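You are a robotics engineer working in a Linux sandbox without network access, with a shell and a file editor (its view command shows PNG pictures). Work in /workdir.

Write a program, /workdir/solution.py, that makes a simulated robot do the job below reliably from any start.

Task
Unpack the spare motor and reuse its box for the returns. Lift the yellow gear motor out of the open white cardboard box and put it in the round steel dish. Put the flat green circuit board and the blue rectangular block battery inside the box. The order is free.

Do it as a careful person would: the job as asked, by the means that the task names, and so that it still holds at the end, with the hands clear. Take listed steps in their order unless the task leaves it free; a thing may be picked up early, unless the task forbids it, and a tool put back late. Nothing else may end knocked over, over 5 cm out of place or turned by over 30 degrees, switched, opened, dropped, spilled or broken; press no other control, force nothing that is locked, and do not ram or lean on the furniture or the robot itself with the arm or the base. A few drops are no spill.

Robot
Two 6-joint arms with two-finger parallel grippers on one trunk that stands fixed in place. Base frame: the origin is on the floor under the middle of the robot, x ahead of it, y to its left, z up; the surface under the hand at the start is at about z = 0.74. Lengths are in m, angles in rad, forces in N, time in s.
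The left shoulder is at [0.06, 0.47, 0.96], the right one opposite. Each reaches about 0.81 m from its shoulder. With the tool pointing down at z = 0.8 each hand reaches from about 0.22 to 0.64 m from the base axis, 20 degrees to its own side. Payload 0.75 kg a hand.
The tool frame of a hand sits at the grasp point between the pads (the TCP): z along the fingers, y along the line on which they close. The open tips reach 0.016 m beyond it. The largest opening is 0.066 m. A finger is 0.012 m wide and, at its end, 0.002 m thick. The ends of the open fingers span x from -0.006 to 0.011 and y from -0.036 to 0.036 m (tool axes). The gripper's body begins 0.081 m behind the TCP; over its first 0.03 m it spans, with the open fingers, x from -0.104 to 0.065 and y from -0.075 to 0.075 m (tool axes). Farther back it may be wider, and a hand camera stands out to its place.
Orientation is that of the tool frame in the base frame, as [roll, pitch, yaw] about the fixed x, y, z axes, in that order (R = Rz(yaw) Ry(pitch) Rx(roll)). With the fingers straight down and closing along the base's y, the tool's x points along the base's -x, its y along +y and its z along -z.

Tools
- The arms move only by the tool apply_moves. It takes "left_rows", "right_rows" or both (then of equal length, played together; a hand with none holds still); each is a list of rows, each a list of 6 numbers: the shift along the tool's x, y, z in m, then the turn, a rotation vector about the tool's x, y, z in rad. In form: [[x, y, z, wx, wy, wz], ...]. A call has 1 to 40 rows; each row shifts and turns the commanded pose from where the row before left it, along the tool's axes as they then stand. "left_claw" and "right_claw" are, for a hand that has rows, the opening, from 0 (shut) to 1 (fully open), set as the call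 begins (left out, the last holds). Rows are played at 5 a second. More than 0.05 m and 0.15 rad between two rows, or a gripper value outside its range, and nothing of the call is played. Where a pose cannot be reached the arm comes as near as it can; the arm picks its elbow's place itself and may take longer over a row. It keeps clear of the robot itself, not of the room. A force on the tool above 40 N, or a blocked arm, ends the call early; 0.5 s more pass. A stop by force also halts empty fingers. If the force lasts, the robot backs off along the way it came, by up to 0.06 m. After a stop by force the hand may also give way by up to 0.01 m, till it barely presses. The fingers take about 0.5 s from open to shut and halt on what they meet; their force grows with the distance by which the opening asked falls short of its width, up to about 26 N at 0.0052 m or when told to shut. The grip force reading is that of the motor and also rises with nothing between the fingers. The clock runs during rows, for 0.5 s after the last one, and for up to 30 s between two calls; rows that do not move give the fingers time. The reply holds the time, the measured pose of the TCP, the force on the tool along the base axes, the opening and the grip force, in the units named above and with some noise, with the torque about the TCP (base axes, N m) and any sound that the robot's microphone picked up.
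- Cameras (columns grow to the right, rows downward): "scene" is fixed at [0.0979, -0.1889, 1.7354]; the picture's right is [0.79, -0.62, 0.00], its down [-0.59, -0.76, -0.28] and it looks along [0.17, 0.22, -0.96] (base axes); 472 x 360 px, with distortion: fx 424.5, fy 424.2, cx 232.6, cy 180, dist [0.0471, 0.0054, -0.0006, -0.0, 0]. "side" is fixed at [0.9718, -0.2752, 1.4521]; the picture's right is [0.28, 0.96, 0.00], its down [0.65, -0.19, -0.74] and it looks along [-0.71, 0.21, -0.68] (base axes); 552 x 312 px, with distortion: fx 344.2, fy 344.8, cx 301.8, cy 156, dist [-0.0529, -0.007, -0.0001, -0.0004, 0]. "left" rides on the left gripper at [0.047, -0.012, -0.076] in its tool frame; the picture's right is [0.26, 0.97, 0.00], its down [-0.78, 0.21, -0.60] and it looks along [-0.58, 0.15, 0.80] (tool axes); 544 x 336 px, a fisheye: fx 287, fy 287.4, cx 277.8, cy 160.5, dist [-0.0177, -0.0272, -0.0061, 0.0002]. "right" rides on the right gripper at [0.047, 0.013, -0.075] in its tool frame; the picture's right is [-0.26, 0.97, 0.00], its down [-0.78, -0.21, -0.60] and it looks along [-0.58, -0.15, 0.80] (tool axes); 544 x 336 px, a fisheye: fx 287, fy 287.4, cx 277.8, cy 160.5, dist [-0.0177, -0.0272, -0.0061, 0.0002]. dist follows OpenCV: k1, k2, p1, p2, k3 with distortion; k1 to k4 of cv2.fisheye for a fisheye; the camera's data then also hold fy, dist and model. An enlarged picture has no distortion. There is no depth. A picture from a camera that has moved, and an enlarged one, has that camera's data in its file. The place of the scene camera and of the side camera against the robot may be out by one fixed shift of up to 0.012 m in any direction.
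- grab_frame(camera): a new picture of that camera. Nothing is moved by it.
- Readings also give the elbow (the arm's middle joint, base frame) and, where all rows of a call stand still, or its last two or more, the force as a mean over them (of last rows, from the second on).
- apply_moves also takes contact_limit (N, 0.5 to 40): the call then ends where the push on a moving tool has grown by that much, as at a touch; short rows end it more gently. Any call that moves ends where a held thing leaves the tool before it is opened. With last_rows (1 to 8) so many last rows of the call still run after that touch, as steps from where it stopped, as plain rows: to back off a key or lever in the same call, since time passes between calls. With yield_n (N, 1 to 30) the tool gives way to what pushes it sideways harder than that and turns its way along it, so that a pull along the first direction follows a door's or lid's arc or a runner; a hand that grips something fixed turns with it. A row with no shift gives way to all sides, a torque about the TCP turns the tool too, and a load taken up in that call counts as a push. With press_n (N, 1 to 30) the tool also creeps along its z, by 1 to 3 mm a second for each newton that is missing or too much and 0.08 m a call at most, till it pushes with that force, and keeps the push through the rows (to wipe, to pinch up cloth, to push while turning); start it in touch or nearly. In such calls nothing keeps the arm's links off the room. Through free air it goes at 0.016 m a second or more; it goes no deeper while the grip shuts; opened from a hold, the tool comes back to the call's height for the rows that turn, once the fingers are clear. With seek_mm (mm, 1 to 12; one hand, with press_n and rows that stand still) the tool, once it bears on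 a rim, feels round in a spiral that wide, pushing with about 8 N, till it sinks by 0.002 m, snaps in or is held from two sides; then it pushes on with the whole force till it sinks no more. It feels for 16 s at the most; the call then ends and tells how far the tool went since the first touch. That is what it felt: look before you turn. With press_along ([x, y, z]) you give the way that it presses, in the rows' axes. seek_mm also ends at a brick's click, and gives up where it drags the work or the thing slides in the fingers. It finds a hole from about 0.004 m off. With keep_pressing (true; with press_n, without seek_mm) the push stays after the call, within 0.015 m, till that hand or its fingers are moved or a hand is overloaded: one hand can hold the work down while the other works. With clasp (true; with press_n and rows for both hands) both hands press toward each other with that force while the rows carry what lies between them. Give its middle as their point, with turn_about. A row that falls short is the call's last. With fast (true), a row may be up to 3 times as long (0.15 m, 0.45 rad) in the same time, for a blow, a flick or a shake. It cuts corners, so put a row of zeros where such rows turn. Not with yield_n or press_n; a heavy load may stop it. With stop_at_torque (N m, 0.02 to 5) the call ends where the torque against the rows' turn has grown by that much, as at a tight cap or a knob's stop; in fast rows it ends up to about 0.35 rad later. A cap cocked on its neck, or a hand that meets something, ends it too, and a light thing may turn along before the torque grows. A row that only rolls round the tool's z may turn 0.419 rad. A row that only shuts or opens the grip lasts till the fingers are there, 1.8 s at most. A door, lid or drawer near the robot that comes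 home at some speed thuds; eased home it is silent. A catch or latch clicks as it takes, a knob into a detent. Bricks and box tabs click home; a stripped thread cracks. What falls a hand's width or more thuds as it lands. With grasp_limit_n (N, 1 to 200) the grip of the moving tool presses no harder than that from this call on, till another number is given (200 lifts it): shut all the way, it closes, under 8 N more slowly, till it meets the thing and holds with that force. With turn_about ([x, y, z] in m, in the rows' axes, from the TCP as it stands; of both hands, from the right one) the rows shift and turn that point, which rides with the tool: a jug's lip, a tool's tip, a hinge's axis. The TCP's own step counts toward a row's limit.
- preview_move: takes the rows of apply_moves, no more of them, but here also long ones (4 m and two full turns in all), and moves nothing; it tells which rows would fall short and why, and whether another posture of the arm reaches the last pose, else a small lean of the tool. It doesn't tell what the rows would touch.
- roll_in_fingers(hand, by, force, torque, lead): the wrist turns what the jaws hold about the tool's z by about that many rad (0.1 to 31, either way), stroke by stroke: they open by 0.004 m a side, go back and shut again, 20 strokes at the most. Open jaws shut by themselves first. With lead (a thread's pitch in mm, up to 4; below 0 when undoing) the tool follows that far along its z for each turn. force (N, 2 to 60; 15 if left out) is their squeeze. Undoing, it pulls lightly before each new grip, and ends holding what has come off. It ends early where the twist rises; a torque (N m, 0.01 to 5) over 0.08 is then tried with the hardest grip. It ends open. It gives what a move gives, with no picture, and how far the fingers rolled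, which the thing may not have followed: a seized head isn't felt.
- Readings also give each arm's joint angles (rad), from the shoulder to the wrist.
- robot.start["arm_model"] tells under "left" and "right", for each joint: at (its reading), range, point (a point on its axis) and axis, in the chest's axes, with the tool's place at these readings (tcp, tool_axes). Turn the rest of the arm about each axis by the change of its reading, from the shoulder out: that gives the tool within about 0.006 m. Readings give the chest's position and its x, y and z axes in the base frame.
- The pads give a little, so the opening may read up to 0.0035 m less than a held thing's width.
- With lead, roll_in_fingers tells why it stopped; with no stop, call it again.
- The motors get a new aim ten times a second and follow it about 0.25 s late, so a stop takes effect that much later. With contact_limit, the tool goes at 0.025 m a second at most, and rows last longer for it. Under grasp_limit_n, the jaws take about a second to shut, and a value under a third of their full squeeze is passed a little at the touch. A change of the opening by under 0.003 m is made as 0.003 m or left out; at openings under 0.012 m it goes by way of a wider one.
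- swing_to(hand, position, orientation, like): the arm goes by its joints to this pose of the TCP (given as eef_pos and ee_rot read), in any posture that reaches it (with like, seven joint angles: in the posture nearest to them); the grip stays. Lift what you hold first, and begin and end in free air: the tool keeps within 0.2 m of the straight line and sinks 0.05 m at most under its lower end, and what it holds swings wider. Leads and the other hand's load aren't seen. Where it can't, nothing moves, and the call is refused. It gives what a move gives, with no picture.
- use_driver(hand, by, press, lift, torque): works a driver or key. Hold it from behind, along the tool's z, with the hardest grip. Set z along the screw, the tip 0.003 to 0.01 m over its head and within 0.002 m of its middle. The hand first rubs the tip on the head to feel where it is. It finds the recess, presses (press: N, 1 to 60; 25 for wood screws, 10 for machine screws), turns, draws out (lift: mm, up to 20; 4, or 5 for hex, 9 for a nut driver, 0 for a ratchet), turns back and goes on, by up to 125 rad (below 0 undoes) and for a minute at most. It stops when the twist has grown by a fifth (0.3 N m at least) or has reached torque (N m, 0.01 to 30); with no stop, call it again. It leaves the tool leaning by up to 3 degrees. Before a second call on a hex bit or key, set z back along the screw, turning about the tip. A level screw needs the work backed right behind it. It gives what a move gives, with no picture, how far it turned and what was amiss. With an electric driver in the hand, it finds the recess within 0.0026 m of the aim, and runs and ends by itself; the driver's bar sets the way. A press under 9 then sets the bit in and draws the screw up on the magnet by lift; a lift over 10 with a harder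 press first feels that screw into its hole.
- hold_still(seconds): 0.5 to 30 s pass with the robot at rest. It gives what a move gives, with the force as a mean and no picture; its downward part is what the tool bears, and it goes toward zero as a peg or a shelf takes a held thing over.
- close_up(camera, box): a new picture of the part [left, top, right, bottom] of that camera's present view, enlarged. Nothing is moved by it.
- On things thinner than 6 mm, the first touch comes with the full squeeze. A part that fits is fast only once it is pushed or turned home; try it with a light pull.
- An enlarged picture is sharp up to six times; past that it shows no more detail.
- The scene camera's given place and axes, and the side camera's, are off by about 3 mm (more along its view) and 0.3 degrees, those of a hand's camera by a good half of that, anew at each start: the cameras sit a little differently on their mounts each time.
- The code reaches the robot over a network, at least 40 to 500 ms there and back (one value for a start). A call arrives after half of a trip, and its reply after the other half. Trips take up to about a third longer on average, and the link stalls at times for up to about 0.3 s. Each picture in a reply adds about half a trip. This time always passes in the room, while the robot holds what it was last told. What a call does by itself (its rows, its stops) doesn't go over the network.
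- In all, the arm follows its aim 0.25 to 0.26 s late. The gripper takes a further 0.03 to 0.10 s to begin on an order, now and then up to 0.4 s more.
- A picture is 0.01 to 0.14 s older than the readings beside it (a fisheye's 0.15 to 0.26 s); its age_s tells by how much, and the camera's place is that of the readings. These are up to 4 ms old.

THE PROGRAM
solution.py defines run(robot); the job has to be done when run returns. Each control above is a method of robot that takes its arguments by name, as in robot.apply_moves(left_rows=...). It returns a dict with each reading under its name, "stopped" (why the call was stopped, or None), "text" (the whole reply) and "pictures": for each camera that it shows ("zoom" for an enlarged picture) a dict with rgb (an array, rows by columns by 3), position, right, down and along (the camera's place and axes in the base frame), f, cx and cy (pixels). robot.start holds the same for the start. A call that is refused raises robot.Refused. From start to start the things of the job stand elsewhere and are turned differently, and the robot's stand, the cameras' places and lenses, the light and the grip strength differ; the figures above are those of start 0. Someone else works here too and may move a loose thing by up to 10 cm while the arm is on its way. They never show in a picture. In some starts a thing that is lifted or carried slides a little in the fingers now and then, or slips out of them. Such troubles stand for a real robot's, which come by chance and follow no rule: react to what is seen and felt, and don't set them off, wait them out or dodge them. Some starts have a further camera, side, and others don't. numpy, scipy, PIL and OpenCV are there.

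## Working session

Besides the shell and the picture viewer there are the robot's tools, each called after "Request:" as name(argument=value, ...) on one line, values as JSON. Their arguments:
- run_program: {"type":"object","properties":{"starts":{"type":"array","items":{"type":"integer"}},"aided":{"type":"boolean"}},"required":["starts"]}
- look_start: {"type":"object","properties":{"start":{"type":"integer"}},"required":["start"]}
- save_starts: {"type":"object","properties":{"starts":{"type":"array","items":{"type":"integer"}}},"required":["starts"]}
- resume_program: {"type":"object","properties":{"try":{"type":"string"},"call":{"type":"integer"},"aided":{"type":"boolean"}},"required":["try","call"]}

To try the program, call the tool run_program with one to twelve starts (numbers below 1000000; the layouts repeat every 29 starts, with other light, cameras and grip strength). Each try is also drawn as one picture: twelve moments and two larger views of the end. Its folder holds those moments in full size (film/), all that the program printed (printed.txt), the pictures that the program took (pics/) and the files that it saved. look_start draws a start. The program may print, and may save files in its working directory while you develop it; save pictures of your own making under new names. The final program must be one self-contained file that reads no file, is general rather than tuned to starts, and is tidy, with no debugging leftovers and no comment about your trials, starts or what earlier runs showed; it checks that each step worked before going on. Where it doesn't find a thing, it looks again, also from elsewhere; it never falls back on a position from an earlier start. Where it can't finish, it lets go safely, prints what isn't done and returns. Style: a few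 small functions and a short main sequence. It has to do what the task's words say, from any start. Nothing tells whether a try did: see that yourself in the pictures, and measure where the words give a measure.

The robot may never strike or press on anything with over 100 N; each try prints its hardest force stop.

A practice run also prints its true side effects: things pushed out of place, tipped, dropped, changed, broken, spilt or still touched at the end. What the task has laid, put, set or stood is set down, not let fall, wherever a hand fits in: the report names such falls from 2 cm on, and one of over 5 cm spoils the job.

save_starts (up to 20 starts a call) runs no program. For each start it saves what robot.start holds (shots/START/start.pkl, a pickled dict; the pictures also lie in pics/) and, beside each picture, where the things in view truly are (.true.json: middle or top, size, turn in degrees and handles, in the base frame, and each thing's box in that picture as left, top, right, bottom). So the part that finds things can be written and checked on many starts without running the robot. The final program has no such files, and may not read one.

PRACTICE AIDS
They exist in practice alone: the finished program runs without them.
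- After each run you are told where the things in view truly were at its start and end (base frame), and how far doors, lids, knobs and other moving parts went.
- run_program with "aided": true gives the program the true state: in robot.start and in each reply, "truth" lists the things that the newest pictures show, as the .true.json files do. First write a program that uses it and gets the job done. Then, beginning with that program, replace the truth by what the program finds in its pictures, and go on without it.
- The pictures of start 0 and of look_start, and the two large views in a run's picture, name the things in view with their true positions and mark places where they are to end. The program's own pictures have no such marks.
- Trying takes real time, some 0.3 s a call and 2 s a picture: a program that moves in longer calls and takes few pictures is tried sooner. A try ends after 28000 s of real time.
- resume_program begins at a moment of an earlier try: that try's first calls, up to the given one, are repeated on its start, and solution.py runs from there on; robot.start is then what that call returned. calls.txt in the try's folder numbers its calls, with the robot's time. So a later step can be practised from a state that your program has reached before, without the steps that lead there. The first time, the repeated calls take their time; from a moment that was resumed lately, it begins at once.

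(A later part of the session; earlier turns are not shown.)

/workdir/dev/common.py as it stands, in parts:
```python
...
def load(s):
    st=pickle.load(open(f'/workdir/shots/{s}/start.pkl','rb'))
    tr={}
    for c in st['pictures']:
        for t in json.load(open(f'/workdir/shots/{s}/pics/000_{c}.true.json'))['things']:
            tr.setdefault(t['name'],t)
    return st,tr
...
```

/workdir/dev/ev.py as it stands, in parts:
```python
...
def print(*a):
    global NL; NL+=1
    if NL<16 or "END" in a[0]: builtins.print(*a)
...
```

View /workdir/dev/h.png

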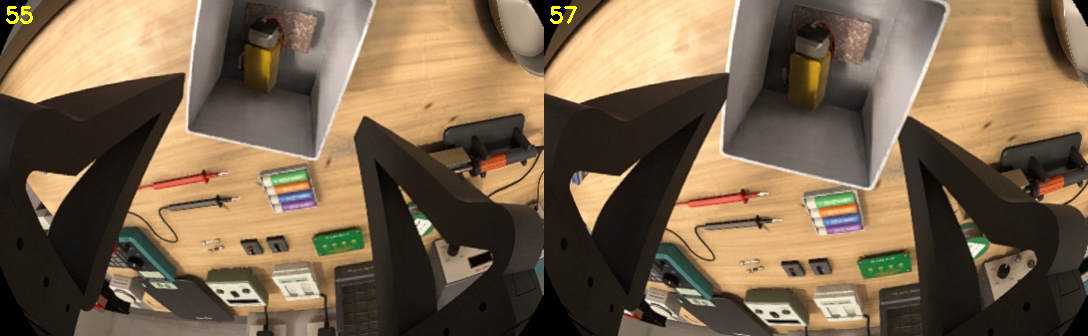

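```bash
cd /workdir/dev && python3 - <<'E'
import pickle,numpy as np
L=pickle.load(open('../runs/024_start80/log.pkl','rb'))
for i in (24,55):
  for t in L[i][2]['truth']:
    if t['name'] in('foam pad','gear motor','spares box','motor axle'): print({k:v for k,v in t.items() if k!='box'})
L=pickle.load(open('../runs/021_start25/log.pkl','rb')); last=None
for i,(n,k,o) in enumerate(L[:80]):
    for t in o.get('truth',[]):
        if t['name']=='gear motor' and 38<i<48: print(i,t['centre'],t['yaw'],t['tilt'],o.get('left_grip_width'))
E
python3 ev.py 024 | grep -v -E 'moved batt|024_start80' | cut -c1-170 | grep -E '^024|END|moved .* by [0-9]{2,3}mm .*hand' | head -50;  grep -h DROPPED ../runs/024*/dbg.txt | cut -c1-150
```

```text
{'name': 'gear motor', 'centre': [0.294, 0.183, 0.766], 'size': [0.029, 0.071, 0.024], 'yaw': -29.0, 'tilt': 0, 'foot_top_z': [0.754, 0.778]}
{'name': 'spares box', 'centre': [0.293, 0.186, 0.788], 'size': [0.11, 0.09, 0.097], 'yaw': -29.0, 'tilt': 0, 'foot_top_z': [0.74, 0.837]}
{'name': 'motor axle', 'centre': [0.295, 0.159, 0.763], 'moves': 'turns', 'axis': [0.87, -0.49, 0.0], 'pivot': [0.282, 0.167, 0.763], 'now': -0.0, 'shut_open': [0.0, 360.0]}
{'name': 'foam pad', 'centre': [0.293, 0.186, 0.748], 'size': [0.034, 0.058, 0.012], 'yaw': -29.0, 'tilt': 0, 'foot_top_z': [0.742, 0.754]}
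{'name': 'gear motor', 'centre': [0.305, 0.169, 0.761], 'size': [0.029, 0.071, 0.024], 'yaw': -119.0, 'tilt': 153, 'foot_top_z': [0.734, 0.787]}
{'name': 'spares box', 'centre': [0.293, 0.186, 0.788], 'size': [0.11, 0.09, 0.097], 'yaw': -29.0, 'tilt': 0, 'foot_top_z': [0.74, 0.837]}
{'name': 'foam pad', 'centre': [0.287, 0.189, 0.748], 'size': [0.034, 0.058, 0.012], 'yaw': -28.0, 'tilt': 0, 'foot_top_z': [0.742, 0.754]}
39 [0.293, 0.131, 0.766] 74.0 0 0.043
40 [0.293, 0.131, 0.766] 74.0 0 0.043
41 [0.293, 0.131, 0.766] 74.0 0 0.043
42 [0.293, 0.131, 0.766] 74.0 0 0.043
43 [0.294, 0.133, 0.766] 72.0 0 0.0214
44 [0.294, 0.133, 0.766] 72.0 0 0.0214
45 [0.294, 0.133, 0.79] 72.0 0 0.0214
46 [0.295, 0.135, 0.829] 72.0 0 0.0214
47 [0.296, 0.133, 0.869] 72.0 0 0.0214
024_start60 299
  moved board calls 205 206 by 11mm 0deg to [0.356, -0.093, 0.766] 2 hand 13>23mm
  moved board calls 206 207 by 12mm -1deg to [0.356, -0.092, 0.754] 1 hand 13>14mm
  END {'motor': ([0.297, 0.166, 0.766], 0), 'board': ([0.356, -0.093, 0.753], 4), 'box': ([0.354, -0.093, 0.788], 0), 'batt': ([0.328, -0.109, 0.761], 125), 'dish': ([0.3
024_start64 451
  moved board calls 183 184 by 12mm -38deg to [0.496, 0.137, 0.752] 2 hand 20>20mm
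  moved board calls 230 231 by 15mm -19deg to [0.487, 0.142, 0.75] 7 hand 23>23mm
  moved board calls 275 276 by 14mm -19deg to [0.481, 0.15, 0.75] 10 hand 22>21mm
  END {'motor': ([0.319, 0.296, 0.766], 0), 'board': ([0.47, 0.156, 0.751], 8), 'box': ([0.319, 0.033, 0.788], 0), 'batt': ([0.32, 0.034, 0.778], 0), 'dish': ([0.311, 0.2
024_start78 258
  END {'motor': ([0.26, 0.069, 0.766], 0), 'board': ([0.343, -0.175, 0.755], 17), 'box': ([0.345, -0.169, 0.788], 0), 'batt': ([0.348, -0.173, 0.77], 91), 'dish': ([0.268
  moved motor calls 68 69 by 18mm -1deg to [0.303, 0.168, 0.783] 153 hand 45>61mm
  moved box calls 68 69 by 18mm -1deg to [0.292, 0.186, 0.811] 0 hand 29>39mm
  moved motor calls 69 70 by 27mm 1deg to [0.307, 0.169, 0.81] 153 hand 44>72mm
  moved box calls 69 70 by 27mm 1deg to [0.295, 0.186, 0.838] 0 hand 30>51mm
  moved motor calls 70 71 by 26mm 0deg to [0.31, 0.171, 0.836] 153 hand 44>71mm
  moved box calls 70 71 by 26mm 0deg to [0.299, 0.188, 0.864] 0 hand 30>50mm
  moved motor calls 71 72 by 355mm 23deg to [0.255, 0.463, 1.03] 154 hand 45>385mm
  moved box calls 71 72 by 350mm 22deg to [0.236, 0.473, 1.057] 5 hand 30>353mm
  moved motor calls 72 79 by 211mm 41deg to [0.308, 0.298, 0.909] 153 hand 47>189mm
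  moved box calls 72 79 by 224mm 40deg to [0.287, 0.292, 0.936] 7 hand 30>215mm
  moved motor calls 79 81 by 165mm -154deg to [0.34, 0.138, 0.884] 152 hand 46>169mm
  END {'motor': ([0.31, 0.455, 0.781], 96), 'board': ([0.586, 0.193, 0.746], 0), 'box': ([0.281, 0.458, 0.816], 21), 'batt': ([0.329, -0.162, 0.764], 0), 'dish': ([0.281,
024_start82 277
  moved board calls 113 115 by 55mm 2deg to [0.66, -0.166, 0.746] 0 hand 177>58mm
  moved board calls 191 192 by 13mm 0deg to [0.28, -0.098, 0.765] 2 hand 14>26mm
  moved board calls 192 193 by 12mm 0deg to [0.28, -0.098, 0.753] 1 hand 13>14mm
  END {'motor': ([0.357, 0.119, 0.768], 89), 'board': ([0.279, -0.099, 0.753], 4), 'box': ([0.278, -0.103, 0.788], 0), 'batt': ([0.249, -0.11, 0.761], 123), 'dish': ([0.3
024_start84 525
  END {'motor': ([0.296, 0.127, 0.766], 0), 'board': ([0.415, -0.074, 0.764], 75), 'box': ([0.336, -0.059, 0.788], 0), 'batt': ([0.339, -0.057, 0.778], 0), 'dish': ([0.28
DROPPED motor {'name': 'gear motor', 'centre': [0.402, 0.011, 0.752], 'size': [0.029, 0.071, 0.024], 'yaw': 161.0, 'tilt': 0, 'foot_top_z': [0.74, 0.7
DROPPED circuit board {'name': 'blinker kit board', 'centre': [0.457, 0.086, 0.746], 'size': [0.07, 0.05, 0.012], 'yaw': 108.0, 'tilt': 0, 'foot_top_z
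DROPPED battery {'name': 'block battery', 'centre': [0.345, -0.181, 0.764], 'size': [0.026, 0.018, 0.048], 'yaw': 23.0, 'tilt': 0, 'foot_top_z': [0.74
DROPPED motor {'name': 'gear motor', 'centre': [0.322, 0.178, 0.752], 'size': [0.029, 0.071, 0.024], 'yaw': 42.0, 'tilt': 0, 'foot_top_z': [0.74, 0.76
DROPPED circuit board {'name': 'blinker kit board', 'centre': [0.508, 0.135, 0.751], 'size': [0.07, 0.05, 0.012], 'yaw': 171.0, 'tilt': 11, 'foot_top_
DROPPED battery {'name': 'block battery', 'centre': [0.332, -0.052, 0.764], 'size': [0.026, 0.018, 0.048], 'yaw': 153.0, 'tilt': 0, 'foot_top_z': [0.7
DROPPED motor {'name': 'gear motor', 'centre': [0.299, -0.038, 0.752], 'size': [0.029, 0.071, 0.024], 'yaw': -78.0, 'tilt': 0, 'foot_top_z': [0.74, 0.
DROPPED circuit board {'name': 'blinker kit board', 'centre': [0.489, -0.096, 0.753], 'size': [0.07, 0.05, 0.012], 'yaw': 45.0, 'tilt': 11, 'foot_top_
DROPPED battery {'name': 'block battery', 'centre': [0.337, -0.311, 0.749], 'size': [0.026, 0.018, 0.048], 'yaw': -99.0, 'tilt': 90, 'foot_top_z': [0.
DROPPED motor {'name': 'gear motor', 'centre': [0.235, -0.025, 0.754], 'size': [0.029, 0.071, 0.024], 'yaw': -166.0, 'tilt': 89, 'foot_top_z': [0.739,
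DROPPED circuit board {'name': 'blinker kit board', 'centre': [0.42, -0.133, 0.746], 'size': [0.07, 0.05, 0.012], 'yaw': 178.0, 'tilt': 0, 'foot_top_z
DROPPED battery {'name': 'block battery', 'centre': [0.319, -0.376, 0.764], 'size': [0.026, 0.018, 0.048], 'yaw': -52.0, 'tilt': 0, 'foot_top_z': [0.7
DROPPED motor {'name': 'gear motor', 'centre': [0.221, 0.019, 0.752], 'size': [0.029, 0.071, 0.024], 'yaw': -80.0, 'tilt': 0, 'foot_top_z': [0.74, 0.7
DROPPED circuit board {'name': 'blinker kit board', 'centre': [0.415, -0.074, 0.764], 'size': [0.07, 0.05, 0.012], 'yaw': -122.0, 'tilt': 75, 'foot_to
DROPPED battery {'name': 'block battery', 'centre': [0.235, -0.269, 0.764], 'size': [0.026, 0.018, 0.048], 'yaw': -115.0, 'tilt': 0, 'foot_top_z': [0.
```

```bash
cd /workdir/dev && ls && cat mk.sh && wc -l p*.py && cat p3_arm.py
```

```text
body.pkl
build_022.py
build_023.py
c9
cache9.py
col.py
common.py
d9.py
drop.py
ds
ds.py
ed.py
ev.py
exp_a.py
exp_b.py
exp_c.py
exp_d.py
fitm.py
g0.png
g12.png
g18.png
g24.png
g6.png
good_020.py
h.png
h1.png
kin.py
lay.py
lib0.py
mk.sh
mkrim.py
mot.py
o1.txt
o2.txt
ortho.py
p1_see.py
p2_021.py
p2_find.py
p2_old.py
p3_arm.py
p4_plan.py
p5_act.py
pics.py
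plan_after.txt
plan_before.txt
prof.py
rec.py
reg.pkl
reg.py
replay.py
rim.pkl
rimvar.py
show.py
t10.py
t11.py
t12.py
t2.py
t3.py
t4.py
t5.py
t6.py
t7.py
t8.py
t9.py
t_find.py
v1.py
v10.py
v2.py
v3.py
v4.py
v5.py
v6.py
v7.py
v8.py
v9.py
#!/bin/sh
cd /workdir/dev; cat p1_see.py p2_find.py p3_arm.py "$@" rec.py > ../solution.py; python3 -m py_compile ../solution.py && rm -rf ../__pycache__
  244 p1_see.py
  252 p2_021.py
  263 p2_find.py
  144 p2_old.py
  175 p3_arm.py
  130 p4_plan.py
  308 p5_act.py
    8 pics.py
   20 prof.py
 1544 total


# ---------------------------------------------------------------- an arm

class Trouble(Exception):
    """A step didn't go as planned."""


class Moved(Trouble):
    """A thing was seen in a new place."""


class Arm:
    """One arm. All poses are true ones; the error of its readings is learnt from what its camera sees."""

    REACH = 0.577  # from shoulder to wrist; any straighter and the joints' friction reads as a push
    # How large the errors may be: joint zeros, sag of shoulder and elbow, the map's place,
    # and the camera's place on the hand.
    SPREAD = np.r_[0.02, 0.01, 0.015, 0.06, 0.02, 0.03, 0.04, 0.04, 0.008, 0.008, 0.002, [0.005] * 3,
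                   [0.0018] * 3, [0.003] * 3]

    def __init__(self, robot, side):
        model = robot.start["arm_model"][side]
        shoulder, elbow, wrist = np.array(model["point"])[[1, 3, 5]]
        self.robot, self.side, self.reading = robot, side, robot.start
        self.shoulder = shoulder + robot.start["chest position"]
        self.upper, self.fore, self.hand = np.linalg.norm(np.diff([shoulder, elbow, wrist, model["tcp"]], axis=0), axis=1)
        self.errors, self.rest = np.zeros(len(self.SPREAD)), np.zeros(6)
        self.normal, self.evidence = np.diag(self.SPREAD ** -2.0), np.zeros(len(self.SPREAD))
        self.looks = 0
        self.load, self.hold = None, None  # the thing in the fingers, and its pose in the tool frame

    @property
    def width(self):
        return self.reading[self.side + "_grip_width"]

    @property
    def squeeze(self):
        return self.reading[self.side + "_finger_force"]

    @property
    def read_pose(self):
        turn = Rotation.from_euler("xyz", self.reading[self.side + "_ee_rot"]).as_rotvec()
        return frame(self.reading[self.side + "_eef_pos"], turn)

    @property
    def pose(self):
        return nudged(self.read_pose, self.offset(self.read_pose))

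    def solids(self):
        """The fingers and their load, in the tool frame."""
        load = [apply(self.hold, self.load.bulk() * 1.1)] if self.load else []
        return [finger(self.width, -1), finger(self.width, 1)] + load

    def wrist(self, pose):
        return pose[..., :3, 3] - self.hand * pose[..., :3, 2]

    def joints(self, pose):
        """The elbow's place and the six joints' axes at a pose (or a stack of them)."""
        out = self.wrist(pose) - self.shoulder
        span, across = np.linalg.norm(out, axis=-1, keepdims=True), unit(np.cross(UP, out))
        along = np.minimum((self.upper ** 2 + span ** 2 - self.fore ** 2) / (2 * span), self.upper)
        upper = along * unit(out) + np.sqrt(np.maximum(self.upper ** 2 - along ** 2, 0)) * np.cross(unit(out), across)
        bend = unit(np.cross(out - upper, pose[..., :3, 2]))
        bend *= np.sign((bend * across).sum(-1, keepdims=True))
        return self.shoulder + upper, np.broadcast_arrays(UP, across, across, unit(out - upper), bend, pose[..., :3, 2])

    def slopes(self, pose):
        """How each of the errors shifts and turns the hand at this pose."""
        tcp, wrist, (elbow, axes) = pose[:3, 3], self.wrist(pose), self.joints(pose)
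        joints = np.r_[np.cross(axes, tcp - [self.shoulder, self.shoulder, elbow, wrist, wrist, wrist]).T, np.transpose(axes)]
        sag = joints[:, 1:3] * [np.hypot(*(wrist - joint)[:2]) for joint in (self.shoulder, elbow)]
        return np.c_[joints, sag, np.eye(6), np.kron(np.eye(2), pose[:3, :3])]

    def offset(self, read):
        return self.slopes(read)[:, :-6] @ self.errors[:-6] + self.rest

    def as_read(self, pose):
        read = pose
        for _ in range(3):
            read = nudged(pose, -self.offset(read))
        return read

    def stretch(self, pose):
        return np.linalg.norm(self.wrist(pose) - self.shoulder - self.errors[8:11], axis=-1)

    def leaning(self, pose):
        """The pose, with the fingers leaning outward if that is needed to reach it."""
        across = np.cross(pose[:3, 3] - self.shoulder, UP)
        for _ in range(50):
            if self.stretch(pose) <= self.REACH:
                break
            pose = nudged(pose, np.r_[0, 0, 0, 0.015 * unit(across)])
        return pose

    def look(self, table):
        """A view from the hand camera; it also refines what is known of the arm's errors."""
        picture = self.robot.grab_frame(camera=self.side)["pictures"][self.side]
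        view, read = fisheye_view(picture), self.read_pose
        expected = self.pose  #D
        mount, slopes = np.linalg.inv(read) @ view.pose, self.slopes(read)
        view.pose = nudged(read, slopes @ self.errors + self.rest) @ mount
        for solid in self.solids():
            view = view.masked(apply(self.pose, solid))
        information = register(view, table, self.looks > 1)
        if information is not None:
            measured = twist_between(read, view.pose @ np.linalg.inv(mount))
            lever = np.eye(6)
            lever[:3, 3:] = np.cross(np.eye(3), read[:3, 3] - view.pose[:3, 3]).T
            noise = lever @ np.linalg.inv(information) @ lever.T + np.diag([0.0002] * 3 + [0.0007] * 3) ** 2
            unmodelled = np.diag([0.0005] * 3 + [0.0015] * 3) ** 2
            weight = np.linalg.inv(noise + unmodelled)
            self.normal += slopes.T @ weight @ slopes
            self.evidence += slopes.T @ weight @ measured
            self.errors = np.linalg.solve(self.normal, self.evidence)
            self.rest = unmodelled @ weight @ (measured - slopes @ self.errors)
            self.looks += 1
        dbg('   look', len(_LOG) - 1, self.side, information is not None, (twist_between(expected, self.pose) * ([1e3] * 3 + [57.3] * 3)).round(1))  #D
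        return view

    def play(self, poses, still=2, width=None, **options):
        """Plays the steps from the present reading through these poses (as read), with the fingers so wide."""
        if width is not None:
            options[self.side + "_claw"] = min(width / 0.066, 1.0)
        path = [self.read_pose] + poses
        steps = [np.linalg.inv(a) @ b for a, b in zip(path, path[1:])]
        rows = [np.r_[step[:3, 3], turn_of(step)].tolist() for step in steps] + [[0.0] * 6] * still
        for first in range(0, len(rows), 40):
            self.reading = self.robot.apply_moves(**{self.side + "_rows": rows[first:first + 40]}, **options)
            stopped = self.reading["stopped"]
            if self.load and (self.width < 0.008 or "left the tool" in str(stopped)):
                stopped, self.load = f"the {self.load.name} slipped out of the fingers", None
            if stopped:
                raise Trouble(stopped)

    def grip(self, width):
        self.play([], 3, width)

    def step(self, goal, pace=0.03, **options):
        """One move on a straight line for the wrist; the hand turns the way that its last joint allows."""
        ends = [self.read_pose, self.as_read(goal)]
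        wrists = [self.wrist(pose) for pose in ends]
        outward = [heading(wrist - self.shoulder) for wrist in wrists]
        yaws = [out + wrap(heading(pose[:3, 1]) - np.pi / 2 - out) for pose, out in zip(ends, outward)]
        leans = [turn_of(frame(turn=-UP * yaw) @ pose @ hand_pose((0, 0, 0), 0).T) for pose, yaw in zip(ends, yaws)]
        turning = abs(yaws[1] - yaws[0]) + np.linalg.norm(leans[1] - leans[0])
        length = np.linalg.norm(wrists[1] - wrists[0]) + self.hand * np.linalg.norm(leans[1] - leans[0])
        poses = []
        for part in np.linspace(0, 1, int(max(length / pace, turning / 0.13)) + 2)[1:]:
            wrist, yaw, lean = (a + part * (b - a) for a, b in (wrists, yaws, leans))
            pose = frame(wrist, UP * yaw) @ frame(turn=lean) @ hand_pose((0, 0, 0), 0)
            poses.append(pose @ frame((0, 0, self.hand)))
        self.play(poses, **options)
        dbg('     ', len(_LOG) - 1, self.side, 'to', goal[:3, 3].round(3), 'miss', (twist_between(goal, self.pose) * ([1e3] * 3 + [57.3] * 3)).round(1), self.reading[self.side + '_ft_force'], self.width, round(self.stretch(goal), 3))  #D

    def take_up_slack(self):
        """Before a lift: loads the shoulder up to its friction, so that the fingers don't swing inward."""
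        across = np.cross(self.pose[:3, 3] - self.shoulder, UP)
        self.play([frame(self.shoulder, 0.04 * unit(across)) @ frame(-self.shoulder) @ self.read_pose], 0)

    def distance(self, goal):
        return np.linalg.norm(goal[:3, 3] - self.pose[:3, 3])

    def miss(self, goal):
        return max(self.distance(goal), 0.07 * np.linalg.norm(twist_between(self.pose, goal)[3:]))

    def move(self, goal, within=0.012, **options):
        """Steps to the goal till the friction's lag is made up. Returns whether the hand got down to it."""
        short = np.inf
        for _ in range(3):
            self.step(goal, **options)
            short, before = self.pose[2, 3] - goal[2, 3], short
            if self.miss(goal) < within or short > max(0.008, before - 0.002):
                break
        return short < max(within, 0.008)
```

```bash
cd /workdir/dev && cat p4_plan.py p5_act.py
```

```text
# ---------------------------------------------------------------- choosing the hand's poses

GRID = 0.004                         # side of a cell of the clutter map
PAD = np.array([0.002, 0.0, 0.012])  # between the ends of the pads, in the tool frame
BODY = np.concatenate([grid.reshape(3, -1).T for grid in (  # the underside of the gripper and its cameras
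    np.mgrid[-0.022:0.022:3j, -0.075:0.075:11j, -0.078:0:1j],
    np.mgrid[0.04:0.064:2j, -0.03:0.03:5j, -0.069:0:1j],
    np.mgrid[-0.12:-0.05:4j, -0.025:0.025:3j, -0.085:0:1j])])
BODY = np.r_[BODY, BODY - (0, 0, 0.045), BODY[::2] - (0, 0, 0.11)]  # and the way on which it comes
BEAM = (0.187, 0.845)                # x and z of the upper front edge of the robot's own beam


def clutter_map(view):
    """Guessed heights of what stands around, from its width; the floor beside the bench counts as clutter."""
    free = (view.wood * view.seen > 0.5).astype(np.uint8)
    for thing in THINGS:
        if thing.pose is not None:
            cv2.fillConvexPoly(free, cv2.convexHull(view.project(apply(thing.pose, thing.bulk() * 1.1)).astype(np.int32)), 1)
    taken = cv2.morphologyEx((view.plan(free, cell=GRID) < 0.5).astype(np.uint8), cv2.MORPH_CLOSE, np.ones((2, 2)))
    heights = np.minimum(cv2.distanceTransform(taken, cv2.DIST_L2, 3) * 2 * GRID, 0.05)
    bulky = cv2.morphologyEx(taken, cv2.MORPH_OPEN, cv2.getStructuringElement(cv2.MORPH_ELLIPSE, (25, 25)))
    bulky[:round((0.45 - AREA[0, 0]) / GRID)] = 0  # near the robot, what is that wide is the floor
    tall = 0.16 * cv2.dilate(cv2.dilate(bulky, np.ones((9, 9))) * taken, np.ones((5, 5)))
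    return blur(np.maximum(cv2.dilate(heights, np.ones((9, 9))) * taken, tall).astype(np.float32), 0.8)


def on_map(image, points):
    return map_coordinates(image, np.moveaxis((points[..., :2] - AREA[0]) / GRID, -1, 0), order=1, mode="nearest")


def opening(thing, holder):
    """How wide the fingers open around the thing; the box's walls leave them little room."""
    return min(thing.size[1] + 0.02, 0.0525 if holder is BOX else 0.066)


def hand_cost(bench, arm, hands, thing, holder):
    """How bad each of a stack of hand poses is for work on the thing, on the table or in the holder."""
    width = opening(thing, holder)
    points = apply(hands, np.r_[finger(width, -1), finger(width, 1), BODY])
    depth = np.maximum(TABLE - 0.002 - points[..., 2], np.maximum((BEAM - points[..., ::2]).min(-1), 0))
    if holder is None:
        depth += 0.25 * np.maximum(TABLE + on_map(bench.clutter, points) - points[..., 2], 0)
    for other in THINGS:
        if other.pose is not None and other is not thing and other.holder is None:
            within, under = other.inside(points)
            deep = np.minimum(other.wall - within, under) if other is holder else np.minimum(within, under) + 0.008
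            depth = np.maximum(depth, deep)
    stretch = arm.stretch(hands)
    twisted = np.arccos(np.clip((arm.joints(hands)[1][4] * hands[..., :3, 1]).sum(-1), -1, 1))
    return (depth.max(-1) / 0.003 + depth.sum(-1) / 0.04
            + ((stretch - np.clip(stretch, 0.24, 0.555)) / 0.025) ** 2 + np.maximum(stretch - arm.REACH, 0) / 0.001
            + (twisted / 3) ** 2 + 30 * np.maximum(twisted - 2.8, 0))


def tips_at(width, height, along, across, yaw, tilt, roll):
    """Hand poses in a thing's frame, with the lowest fingertip at this height above its foot."""
    hands = hand_pose((0, 0, 0), yaw, tilt, roll)
    lowest = apply(hands, np.r_[finger(width, -1), finger(width, 1)])[..., 2].min(-1)
    pad = hands[..., :3, :3] @ PAD
    hands[..., :3, 3] = np.stack([along - pad[..., 0], across - pad[..., 1], height - lowest], -1)
    return hands


def grasps(thing, params):
    return tips_at(thing.size[1], max(thing.bite, thing.size[2] - 0.032), *np.moveaxis(params, -1, 0))


def best_grasp(bench, arm, thing, yaw, skew=0.06):
    """The cost and the hand's pose, in the thing's frame, of the best grasp from about this yaw."""
    ideal = np.array([0, 0, yaw, 0, 0])
    slack = np.array([0.012, 0.002, skew, 0.45, 0.04] if thing is BOARD else [0.003, 0.002, skew, 0.45, 0.08])

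    def score(params):
        steep = 40 * np.maximum(abs(params[:, 3] - 0.3) - 0.42, 0)
        hands = thing.pose @ grasps(thing, params)
        return -(((params - ideal) / slack) ** 2).sum(1) - steep - hand_cost(bench, arm, hands, thing, thing.holder)
    params, value = climb(score, ideal, np.minimum(slack, 0.6), 12, 250)
    return -value, grasps(thing, params)


def set_down_poses(thing, params, level):
    """Poses of the thing from x, y, yaw, height and lean; and the cost of its drop or of pressing it level."""
    poses = frame(turn=np.c_[params[:, 4:], 0 * params[:, 0]]) @ standing(params[:, :3] * (0, 0, 1), 0)
    pressed = np.maximum(-apply(poses, thing.bulk())[..., 2].min(-1) - params[:, 3], 0)
    poses[:, :3, 3] = np.c_[params[:, :2], level + params[:, 3]]
    lean = np.linalg.norm(params[:, 4:], axis=1)
    return poses, (params[:, 3] ** 2 + pressed ** 2) / 0.01 ** 2 + lean ** 2 * (thing.size[2] / 0.007 + 1) + (lean / 0.42) ** 4


def best_delivery(bench, arm, thing, hold, holder):
    """The cost and the hand's pose, in the holder's frame, of the best way to set the thing down in it."""
    middle = np.r_[holder.pose[:2, 3], heading(holder.pose[:3, 0]) + np.pi / 2]
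    level = TABLE + holder.floor - thing.legs + 0.006 * any(other.holder is holder for other in THINGS if other is not thing)
    slack = np.array([0.004, 0.004, 0.05] if holder is BOX else [0.012, 0.012, 9.0])

    def score(params):
        poses, cost = set_down_poses(thing, params, level)
        off = params[:, :3] - middle
        off[:, 2] = wrap(off[:, 2], np.pi)
        jut = np.maximum(holder.wall + 0.003 - holder.inside(apply(poses, thing.bulk()))[0].min(-1), 0) / 0.002
        return -cost - jut - ((off / slack) ** 2).sum(1) - hand_cost(bench, arm, poses @ np.linalg.inv(hold), thing, holder)
    spread = [*np.minimum(slack, 0.8), 0.004, 0.15, 0.15]
    params, value = max((climb(score, [*middle + (0, 0, turn), 0.003, 0, 0], spread, 14, 250) for turn in (0, np.pi)),
                        key=lambda fit: fit[1])
    return -value, np.linalg.inv(holder.pose) @ set_down_poses(thing, params[None], level)[0][0] @ np.linalg.inv(hold)


def best_relay(bench, arm, taker, thing):
    """The hand's pose for setting its load down on a free spot where the taker can grasp it from straight above."""
    room = cv2.distanceTransform((bench.clutter < 0.003).astype(np.uint8), cv2.DIST_L2, 3) * GRID
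    upright = grasps(thing, np.array([[0, 0, 0, 0, 0], [0, 0, np.pi, 0, 0]]))

    def score(params):
        poses, cost = set_down_poses(thing, params, TABLE)
        spots, corners = standing(params[:, :3], TABLE), apply(poses, thing.bulk())
        gap = on_map(room, corners).min(-1)
        for other in THINGS:
            if other.pose is not None and other is not thing:
                gap = np.minimum(gap, -other.inside(corners)[0].max(-1))
        cost = 3 * cost + (np.maximum(0.05 - gap, 0) / 0.018) ** 2
        cost += 4 * sum(np.linalg.norm(params[:, :2] - end[:2, 3], axis=1) for end in (arm.pose, JOBS[thing].pose) if end is not None)
        cost += np.minimum(*(hand_cost(bench, taker, spots @ grasp, thing, None) for grasp in upright))
        return -cost - hand_cost(bench, arm, poses @ np.linalg.inv(arm.hold), thing, None)
    starts = RANDOM.uniform([0.17, -0.35, -np.pi, 0, 0, 0], [0.55, 0.35, np.pi, 0, 0, 0], (3000, 6))
    params, value = max((climb(score, start, [0.02, 0.02, 0.3, 0.001, 0.08, 0.08], 9, 120)
                         for start in starts[np.argsort(-score(starts))[:5]]), key=lambda fit: fit[1])
    dbg('  relay', round(-value, 1), params.round(3))  #D
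    return set_down_poses(thing, params[None], TABLE)[0][0] @ np.linalg.inv(arm.hold)


# ---------------------------------------------------------------- moving near things

CARRY = TABLE + BOX.size[2] + 0.025  # the level that fingers and loads stay above between places
DANGLE = 0.052                       # how far below the TCP a load may come to hang if it slides or pivots


def backed(arm, hand, height):
    """The hand drawn back along its fingers till the TCP is at this height."""
    return arm.leaning(hand @ frame((0, 0, (height - hand[2, 3]) / hand[2, 2])))


def above(arm, hand, level, aside=(0, 0)):
    """The hand shifted aside, and drawn back till its fingers and their load clear the level."""
    hand = hand @ frame((*aside, 0))
    hanging = hand[2, 3] - apply(hand, np.concatenate(arm.solids()))[:, 2].min()
    return backed(arm, hand, level + max(hanging, DANGLE if arm.load else 0))


def heights(start, end, stride):
    return np.linspace(start, end, int(abs(end - start) / stride) + 2)[1:]


def lift(arm, height):
    goal = arm.leaning(nudged(arm.pose, np.r_[UP * height, 0, 0, 0]))
    arm.take_up_slack()
    arm.move(goal, 0.4 * height, still=0)
    return goal


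def rise(arm):
    """Straight up off whatever the hand touches, then back along the fingers."""
    top = above(arm, arm.pose, CARRY)[2, 3]
    if arm.pose[2, 3] < top - 0.012:
        clear = lift(arm, 0.025)
        for height in heights(clear[2, 3], max(top, clear[2, 3]), 0.04):
            arm.step(backed(arm, clear, height), still=0)


def lower(arm, hand, early):
    """Along the fingers to the pose, in short steps; the way may end so much earlier."""
    arm.move(backed(arm, hand, arm.pose[2, 3] - 0.005), 0.004)
    for height in heights(arm.pose[2, 3], hand[2, 3] + 0.004, 0.014):
        if not arm.move(backed(arm, hand, height), 0.008, still=1):
            if arm.pose[2, 3] - hand[2, 3] > early:
                raise Trouble("something is in the hand's way")
            return
    arm.step(hand)


def alike(a, b):
    return np.linalg.norm(twist_between(a, b) / ([0.025] * 3 + [0.4] * 3)) < 1


def check(view, *things):
    for thing in filter(None, things):
        if not follow(view, thing):
            thing.missed_at.append(thing.pose[:3, 3])
            raise Trouble(f"the {thing.name} doesn't show where it was")


def close_in(bench, arm, thing, hand, plan):
    """Brings the empty hand just over the thing. After each look at it, plan gives the pose to go to."""
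    bench.make_way(arm)
    rise(arm)
    for level in (CARRY + 0.025, TABLE + (thing.holder or thing).bulk()[:, 2].max() + 0.028):
        if not arm.move(above(arm, hand, level, (0.015, 0)), width=0.066):
            raise Trouble("something is in the hand's way")
        check(arm.look(bench.table), thing.holder, thing)
        before, hand = hand, plan(hand)
        if not alike(before, hand):
            raise Moved(f"the {thing.name} lies otherwise than it did")
    return hand


# ---------------------------------------------------------------- the steps of the job

HOPELESS = 40  # the cost of a pose that isn't worth trying
DETOUR = 6     # the cost of handling a thing once more


def pick(bench, arm, thing, grasp):
    def plan(hand):
        cost, grasp = best_grasp(bench, arm, thing, 0 if hand[:3, 1] @ thing.pose[:3, 1] > 0 else np.pi)
        dbg('  grasp', round(cost, 1), grasp[:3, 3])  #D
        if cost > HOPELESS:
            raise Moved(f"the {thing.name} can't be grasped from here")
        return thing.pose @ grasp
    hand = close_in(bench, arm, thing, thing.pose @ grasp, plan)
    arm.grip(opening(thing, thing.holder))
    lower(arm, hand, max(0.003, thing.size[2] - 0.034))
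    hand = hand @ frame((np.linalg.inv(hand) @ arm.pose)[:3, 3] * (1, 0, 1))
    arm.grip(0)
    dbg('  gripped', thing.name, arm.width)  #D
    if not -0.006 < arm.width - thing.size[1] < 0.008:
        arm.grip(opening(thing, thing.holder))
        raise Trouble(f"the fingers missed the {thing.name}")
    arm.load, arm.hold = thing, np.linalg.inv(hand) @ thing.pose
    thing.pose = thing.holder = None
    rise(arm)


def leave_board(arm):
    """Opened around the board, the fingers would wedge in the box and lift it. So they first slide off it."""
    for _ in range(3):
        arm.grip(BOARD.size[1] + 0.0004)
        dbg('  slack', arm.width, arm.squeeze)  #D
        lift(arm, 0.015)
        arm.grip(opening(BOARD, BOX) + 0.001)
        arm.grip(BOARD.size[1] - 0.004)
        dbg('  narrowed', arm.width, arm.squeeze)  #D
        if arm.squeeze < 1:
            break


def set_down(arm, hand, holder):
    lower(arm, hand, 0.025)
    thing, arm.load = arm.load, None
    if thing is BOARD and holder is BOX:
        leave_board(arm)
    else:
        arm.grip(arm.width + (0.01 if holder is BOX else 0.02))
    rise(arm)


def set_aside(bench, arm, taker):
    thing, hand = arm.load, best_relay(bench, arm, taker, arm.load)
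    arm.move(above(arm, hand, CARRY))
    arm.move(above(arm, hand, TABLE + 0.04))
    arm.look(bench.table)
    set_down(arm, hand, None)
    thing.pose = hand @ arm.hold


def best_taker(bench, thing):
    """The arm that could best deliver the thing if it held it from straight above, after the cost of that."""
    hold = np.linalg.inv(grasps(thing, np.zeros(5)))
    return min(((best_delivery(bench, arm, thing, hold, JOBS[thing])[0], arm) for arm in bench.arms), key=lambda way: way[0])


def deliver(bench, arm):
    """Sets the arm's load down in its holder, or on the way where it can be taken better."""
    thing, holder = arm.load, JOBS[arm.load]
    least, taker = best_taker(bench, thing)
    cost, hand = best_delivery(bench, arm, thing, arm.hold, holder)
    dbg('  deliver', thing.name, round(cost, 1), 'ideal', round(least, 1), taker.side, 'lean', round(np.degrees(np.arccos(-hand[2, 2]))), hand[:3, 3])  #D
    if cost > least + DETOUR:
        return set_aside(bench, arm, taker)
    past_fingers = np.array([[0, -0.1], [0.04, 0.1]]) * (1, np.sign(arm.shoulder[1]))
    lookouts = [above(arm, holder.pose @ hand, CARRY, aside) for aside in past_fingers]
    arm.move(min(lookouts, key=lambda pose: max(arm.stretch(pose), 0.565)))
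    check(arm.look(bench.table), holder)
    hand = holder.pose @ hand
    arm.step(above(arm, hand, CARRY))
    set_down(arm, hand, holder)
    arm.move(above(arm, hand, CARRY + 0.025, (0.025, 0)), width=0.066)
    if not shows_inside(arm.look(bench.table), thing, holder):
        raise Trouble(f"the {thing.name} doesn't show in the {holder.name}")
    thing.holder = holder


def turn_board(bench, arm, angle):
    """Turns the board toward the angle where it lies, with both fingertips pressed on it."""
    sweep, width = np.clip(1.2 * angle, -0.7, 0.7), 0.044
    outward = heading(BOARD.pose[:3, 3] - arm.shoulder)
    tilts = np.arange(0, 0.8, 0.02)

    def plan(_):
        hands = frame(BOARD.pose[:3, 3]) @ tips_at(width, BOARD.legs + BOARD.size[2], 0, 0, outward - sweep / 2, tilts, 0)
        return hands[np.argmin(hand_cost(bench, arm, hands, BOARD, None) + (tilts / 0.45) ** 2)]
    hand = close_in(bench, arm, BOARD, plan(None), plan)
    arm.grip(width)
    lower(arm, hand, 0.005)
    push = dict(press_n=8, press_along=(-arm.pose[2, :3]).tolist())
    arm.play([], 6, **push)
    pivot = arm.read_pose @ frame(PAD)
    pull = -0.012 * np.r_[np.cos(outward), np.sin(outward), 0]
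    arm.play([nudged(pivot, np.r_[pull, UP * sweep] * part) @ frame(-PAD) for part in np.linspace(0.1, 1, 10)], **push)
    rise(arm)
    arm.move(above(arm, hand, CARRY, (0.015, 0)), width=0.066)
    check(arm.look(bench.table), BOARD)


def ways_to_fetch(bench, thing):
    """Cost, arm and grasp of each way; and by what angle the thing would have to be turned first."""
    least = best_taker(bench, thing)[0]
    for arm in bench.arms:
        outward = heading(thing.pose[:3, 3] - arm.shoulder) - heading(thing.pose[:3, 0])
        for yaw, free in [(0, False), (np.pi, False)] + [(outward, True)] * (thing is BOARD and not thing.holder):
            cost, grasp = best_grasp(bench, arm, thing, yaw, *[1.5] * free)
            angle = wrap(heading(grasp[:3, 1]) - np.pi / 2, np.pi) * free
            if cost < HOPELESS:
                hold = np.linalg.inv(frame(turn=-UP * angle) @ grasp)
                onward = min(best_delivery(bench, arm, thing, hold, JOBS[thing])[0], least + DETOUR)
                repeats = sum(other is arm and alike(hand, thing.pose @ grasp) for other, hand in bench.tried)
                yield cost + onward + 4 * free + 3 * repeats, arm, grasp, angle


def advance(bench, thing):
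    """Takes the thing one step on its way to its holder."""
    arm = next((arm for arm in bench.arms if arm.load is thing), None)
    for needed in [BOX, DISH] + [thing] * (arm is None):
        if needed.pose is None:
            raise Trouble(f"the {needed.name} can't be found")
    if arm is None:
        ways = sorted(ways_to_fetch(bench, thing), key=lambda way: way[0])
        dbg('ways', thing.name, [(round(w[0], 1), w[1].side, round(np.degrees(w[3]))) for w in ways])  #D
        if not ways:
            raise Trouble(f"the {thing.name} can't be reached")
        _, arm, grasp, angle = ways[0]
        bench.tried.append((arm, thing.pose @ grasp))
        if abs(angle) > 0.1:
            return turn_board(bench, arm, angle)
        pick(bench, arm, thing, grasp)
    deliver(bench, arm)


# ---------------------------------------------------------------- the whole job

TOUR = ((0.30, 0.30, 0.95, 0.7), (0.33, 0.14, 0.93, -2.0), (0.40, 0.17, 0.93, -0.6))  # x, y, z, yaw of the left hand


def undone():
    return [thing for thing, holder in JOBS.items() if thing.holder is not holder]


class Bench:
    """The arms, and maps of the wood's grain and of the clutter."""

    def __init__(self, robot):
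        self.robot, self.arms = robot, [Arm(robot, side) for side in ("left", "right")]
        self.table = self.clutter = None
        self.tried = []  # the arm and the hand's pose of each grasp so far

    def make_way(self, worker=None):
        """Takes the other arms off to their sides."""
        for arm in self.arms:
            x, y, z = (0.24, 0.65, 0.905) if arm.load else (0.25, 1.0, 1.08)
            place = hand_pose((x, y * arm.shoulder[1], z), 0)
            if arm is not worker and arm.miss(place) > 0.05:
                if not arm.load and arm.width < 0.035:
                    arm.grip(0.04)
                rise(arm)
                arm.step(place, width=None if arm.load else 0.066)

    def lookouts(self, arm):
        """Poses from which the hand camera sees over the bench and into the holders."""
        side = np.sign(arm.shoulder[1])
        for x, y, z, yaw in TOUR:
            yield hand_pose((x, y * side, z), yaw * side)
        for holder in (BOX, DISH):
            if holder.pose is not None:
                outward = holder.pose[:3, 3] - arm.shoulder
                if np.hypot(*outward[:2]) < 0.65:
                    yield above(arm, hand_pose(holder.pose[:3, 3], heading(outward)), CARRY + 0.04, (0.035, 0))

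    def survey(self, thing):
        """Finds the things with the scene camera, and with the hand cameras where that isn't enough."""
        self.make_way()
        scene = scene_view(self.robot)
        wanted = THINGS if self.table is None else [BOX, DISH] + [thing] * all(arm.load is not thing for arm in self.arms)
        self.table = grain(scene)[0]
        missing = [other for other in wanted if not search(scene, other)]
        for arm in self.arms:
            for pose in self.lookouts(arm):
                if not arm.load and (missing or arm.looks < 3):
                    self.make_way(arm)
                    arm.step(pose)
                    view = arm.look(self.table)
                    missing = [other for other in missing if not search(view, other)]
        self.clutter = clutter_map(scene)


def search(view, thing):
    """Looks for the thing anywhere in the view, and returns whether it shows."""
    thing.pose, thing.holder, holder = None, None, JOBS.get(thing)
    if not locate(view, thing) and holder and holder.pose is not None and shows_inside(view, thing, holder):
        thing.holder = holder
    return thing.pose is not None or thing.holder is not None


def work_on(bench, thing, steps=14):
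    """Advances the thing till it is in its holder; after any trouble, the bench is surveyed anew."""
    for step in range(steps):
        try:
            if bench.clutter is None:
                bench.survey(thing)
            if thing in undone() and step < steps - 2:
                advance(bench, thing)
            for arm in bench.arms:
                if arm.load and step >= steps - 2:
                    set_aside(bench, arm, arm)
        except (Trouble, bench.robot.Refused) as trouble:
            print(f"Looking again: {trouble}.")
            dbg("TROUBLE", len(_LOG) - 1, trouble)  #D
            if not isinstance(trouble, Moved) or step % 3 == 2:
                bench.clutter = None


def run(robot):
    bench = Bench(robot)
    for thing in JOBS:
        if thing is MOTOR or MOTOR.holder is not BOX:
            work_on(bench, thing)
    bench.make_way()
    for thing in undone():
        print(f"Not done: the {thing.name} isn't in the {JOBS[thing].name}.")
```

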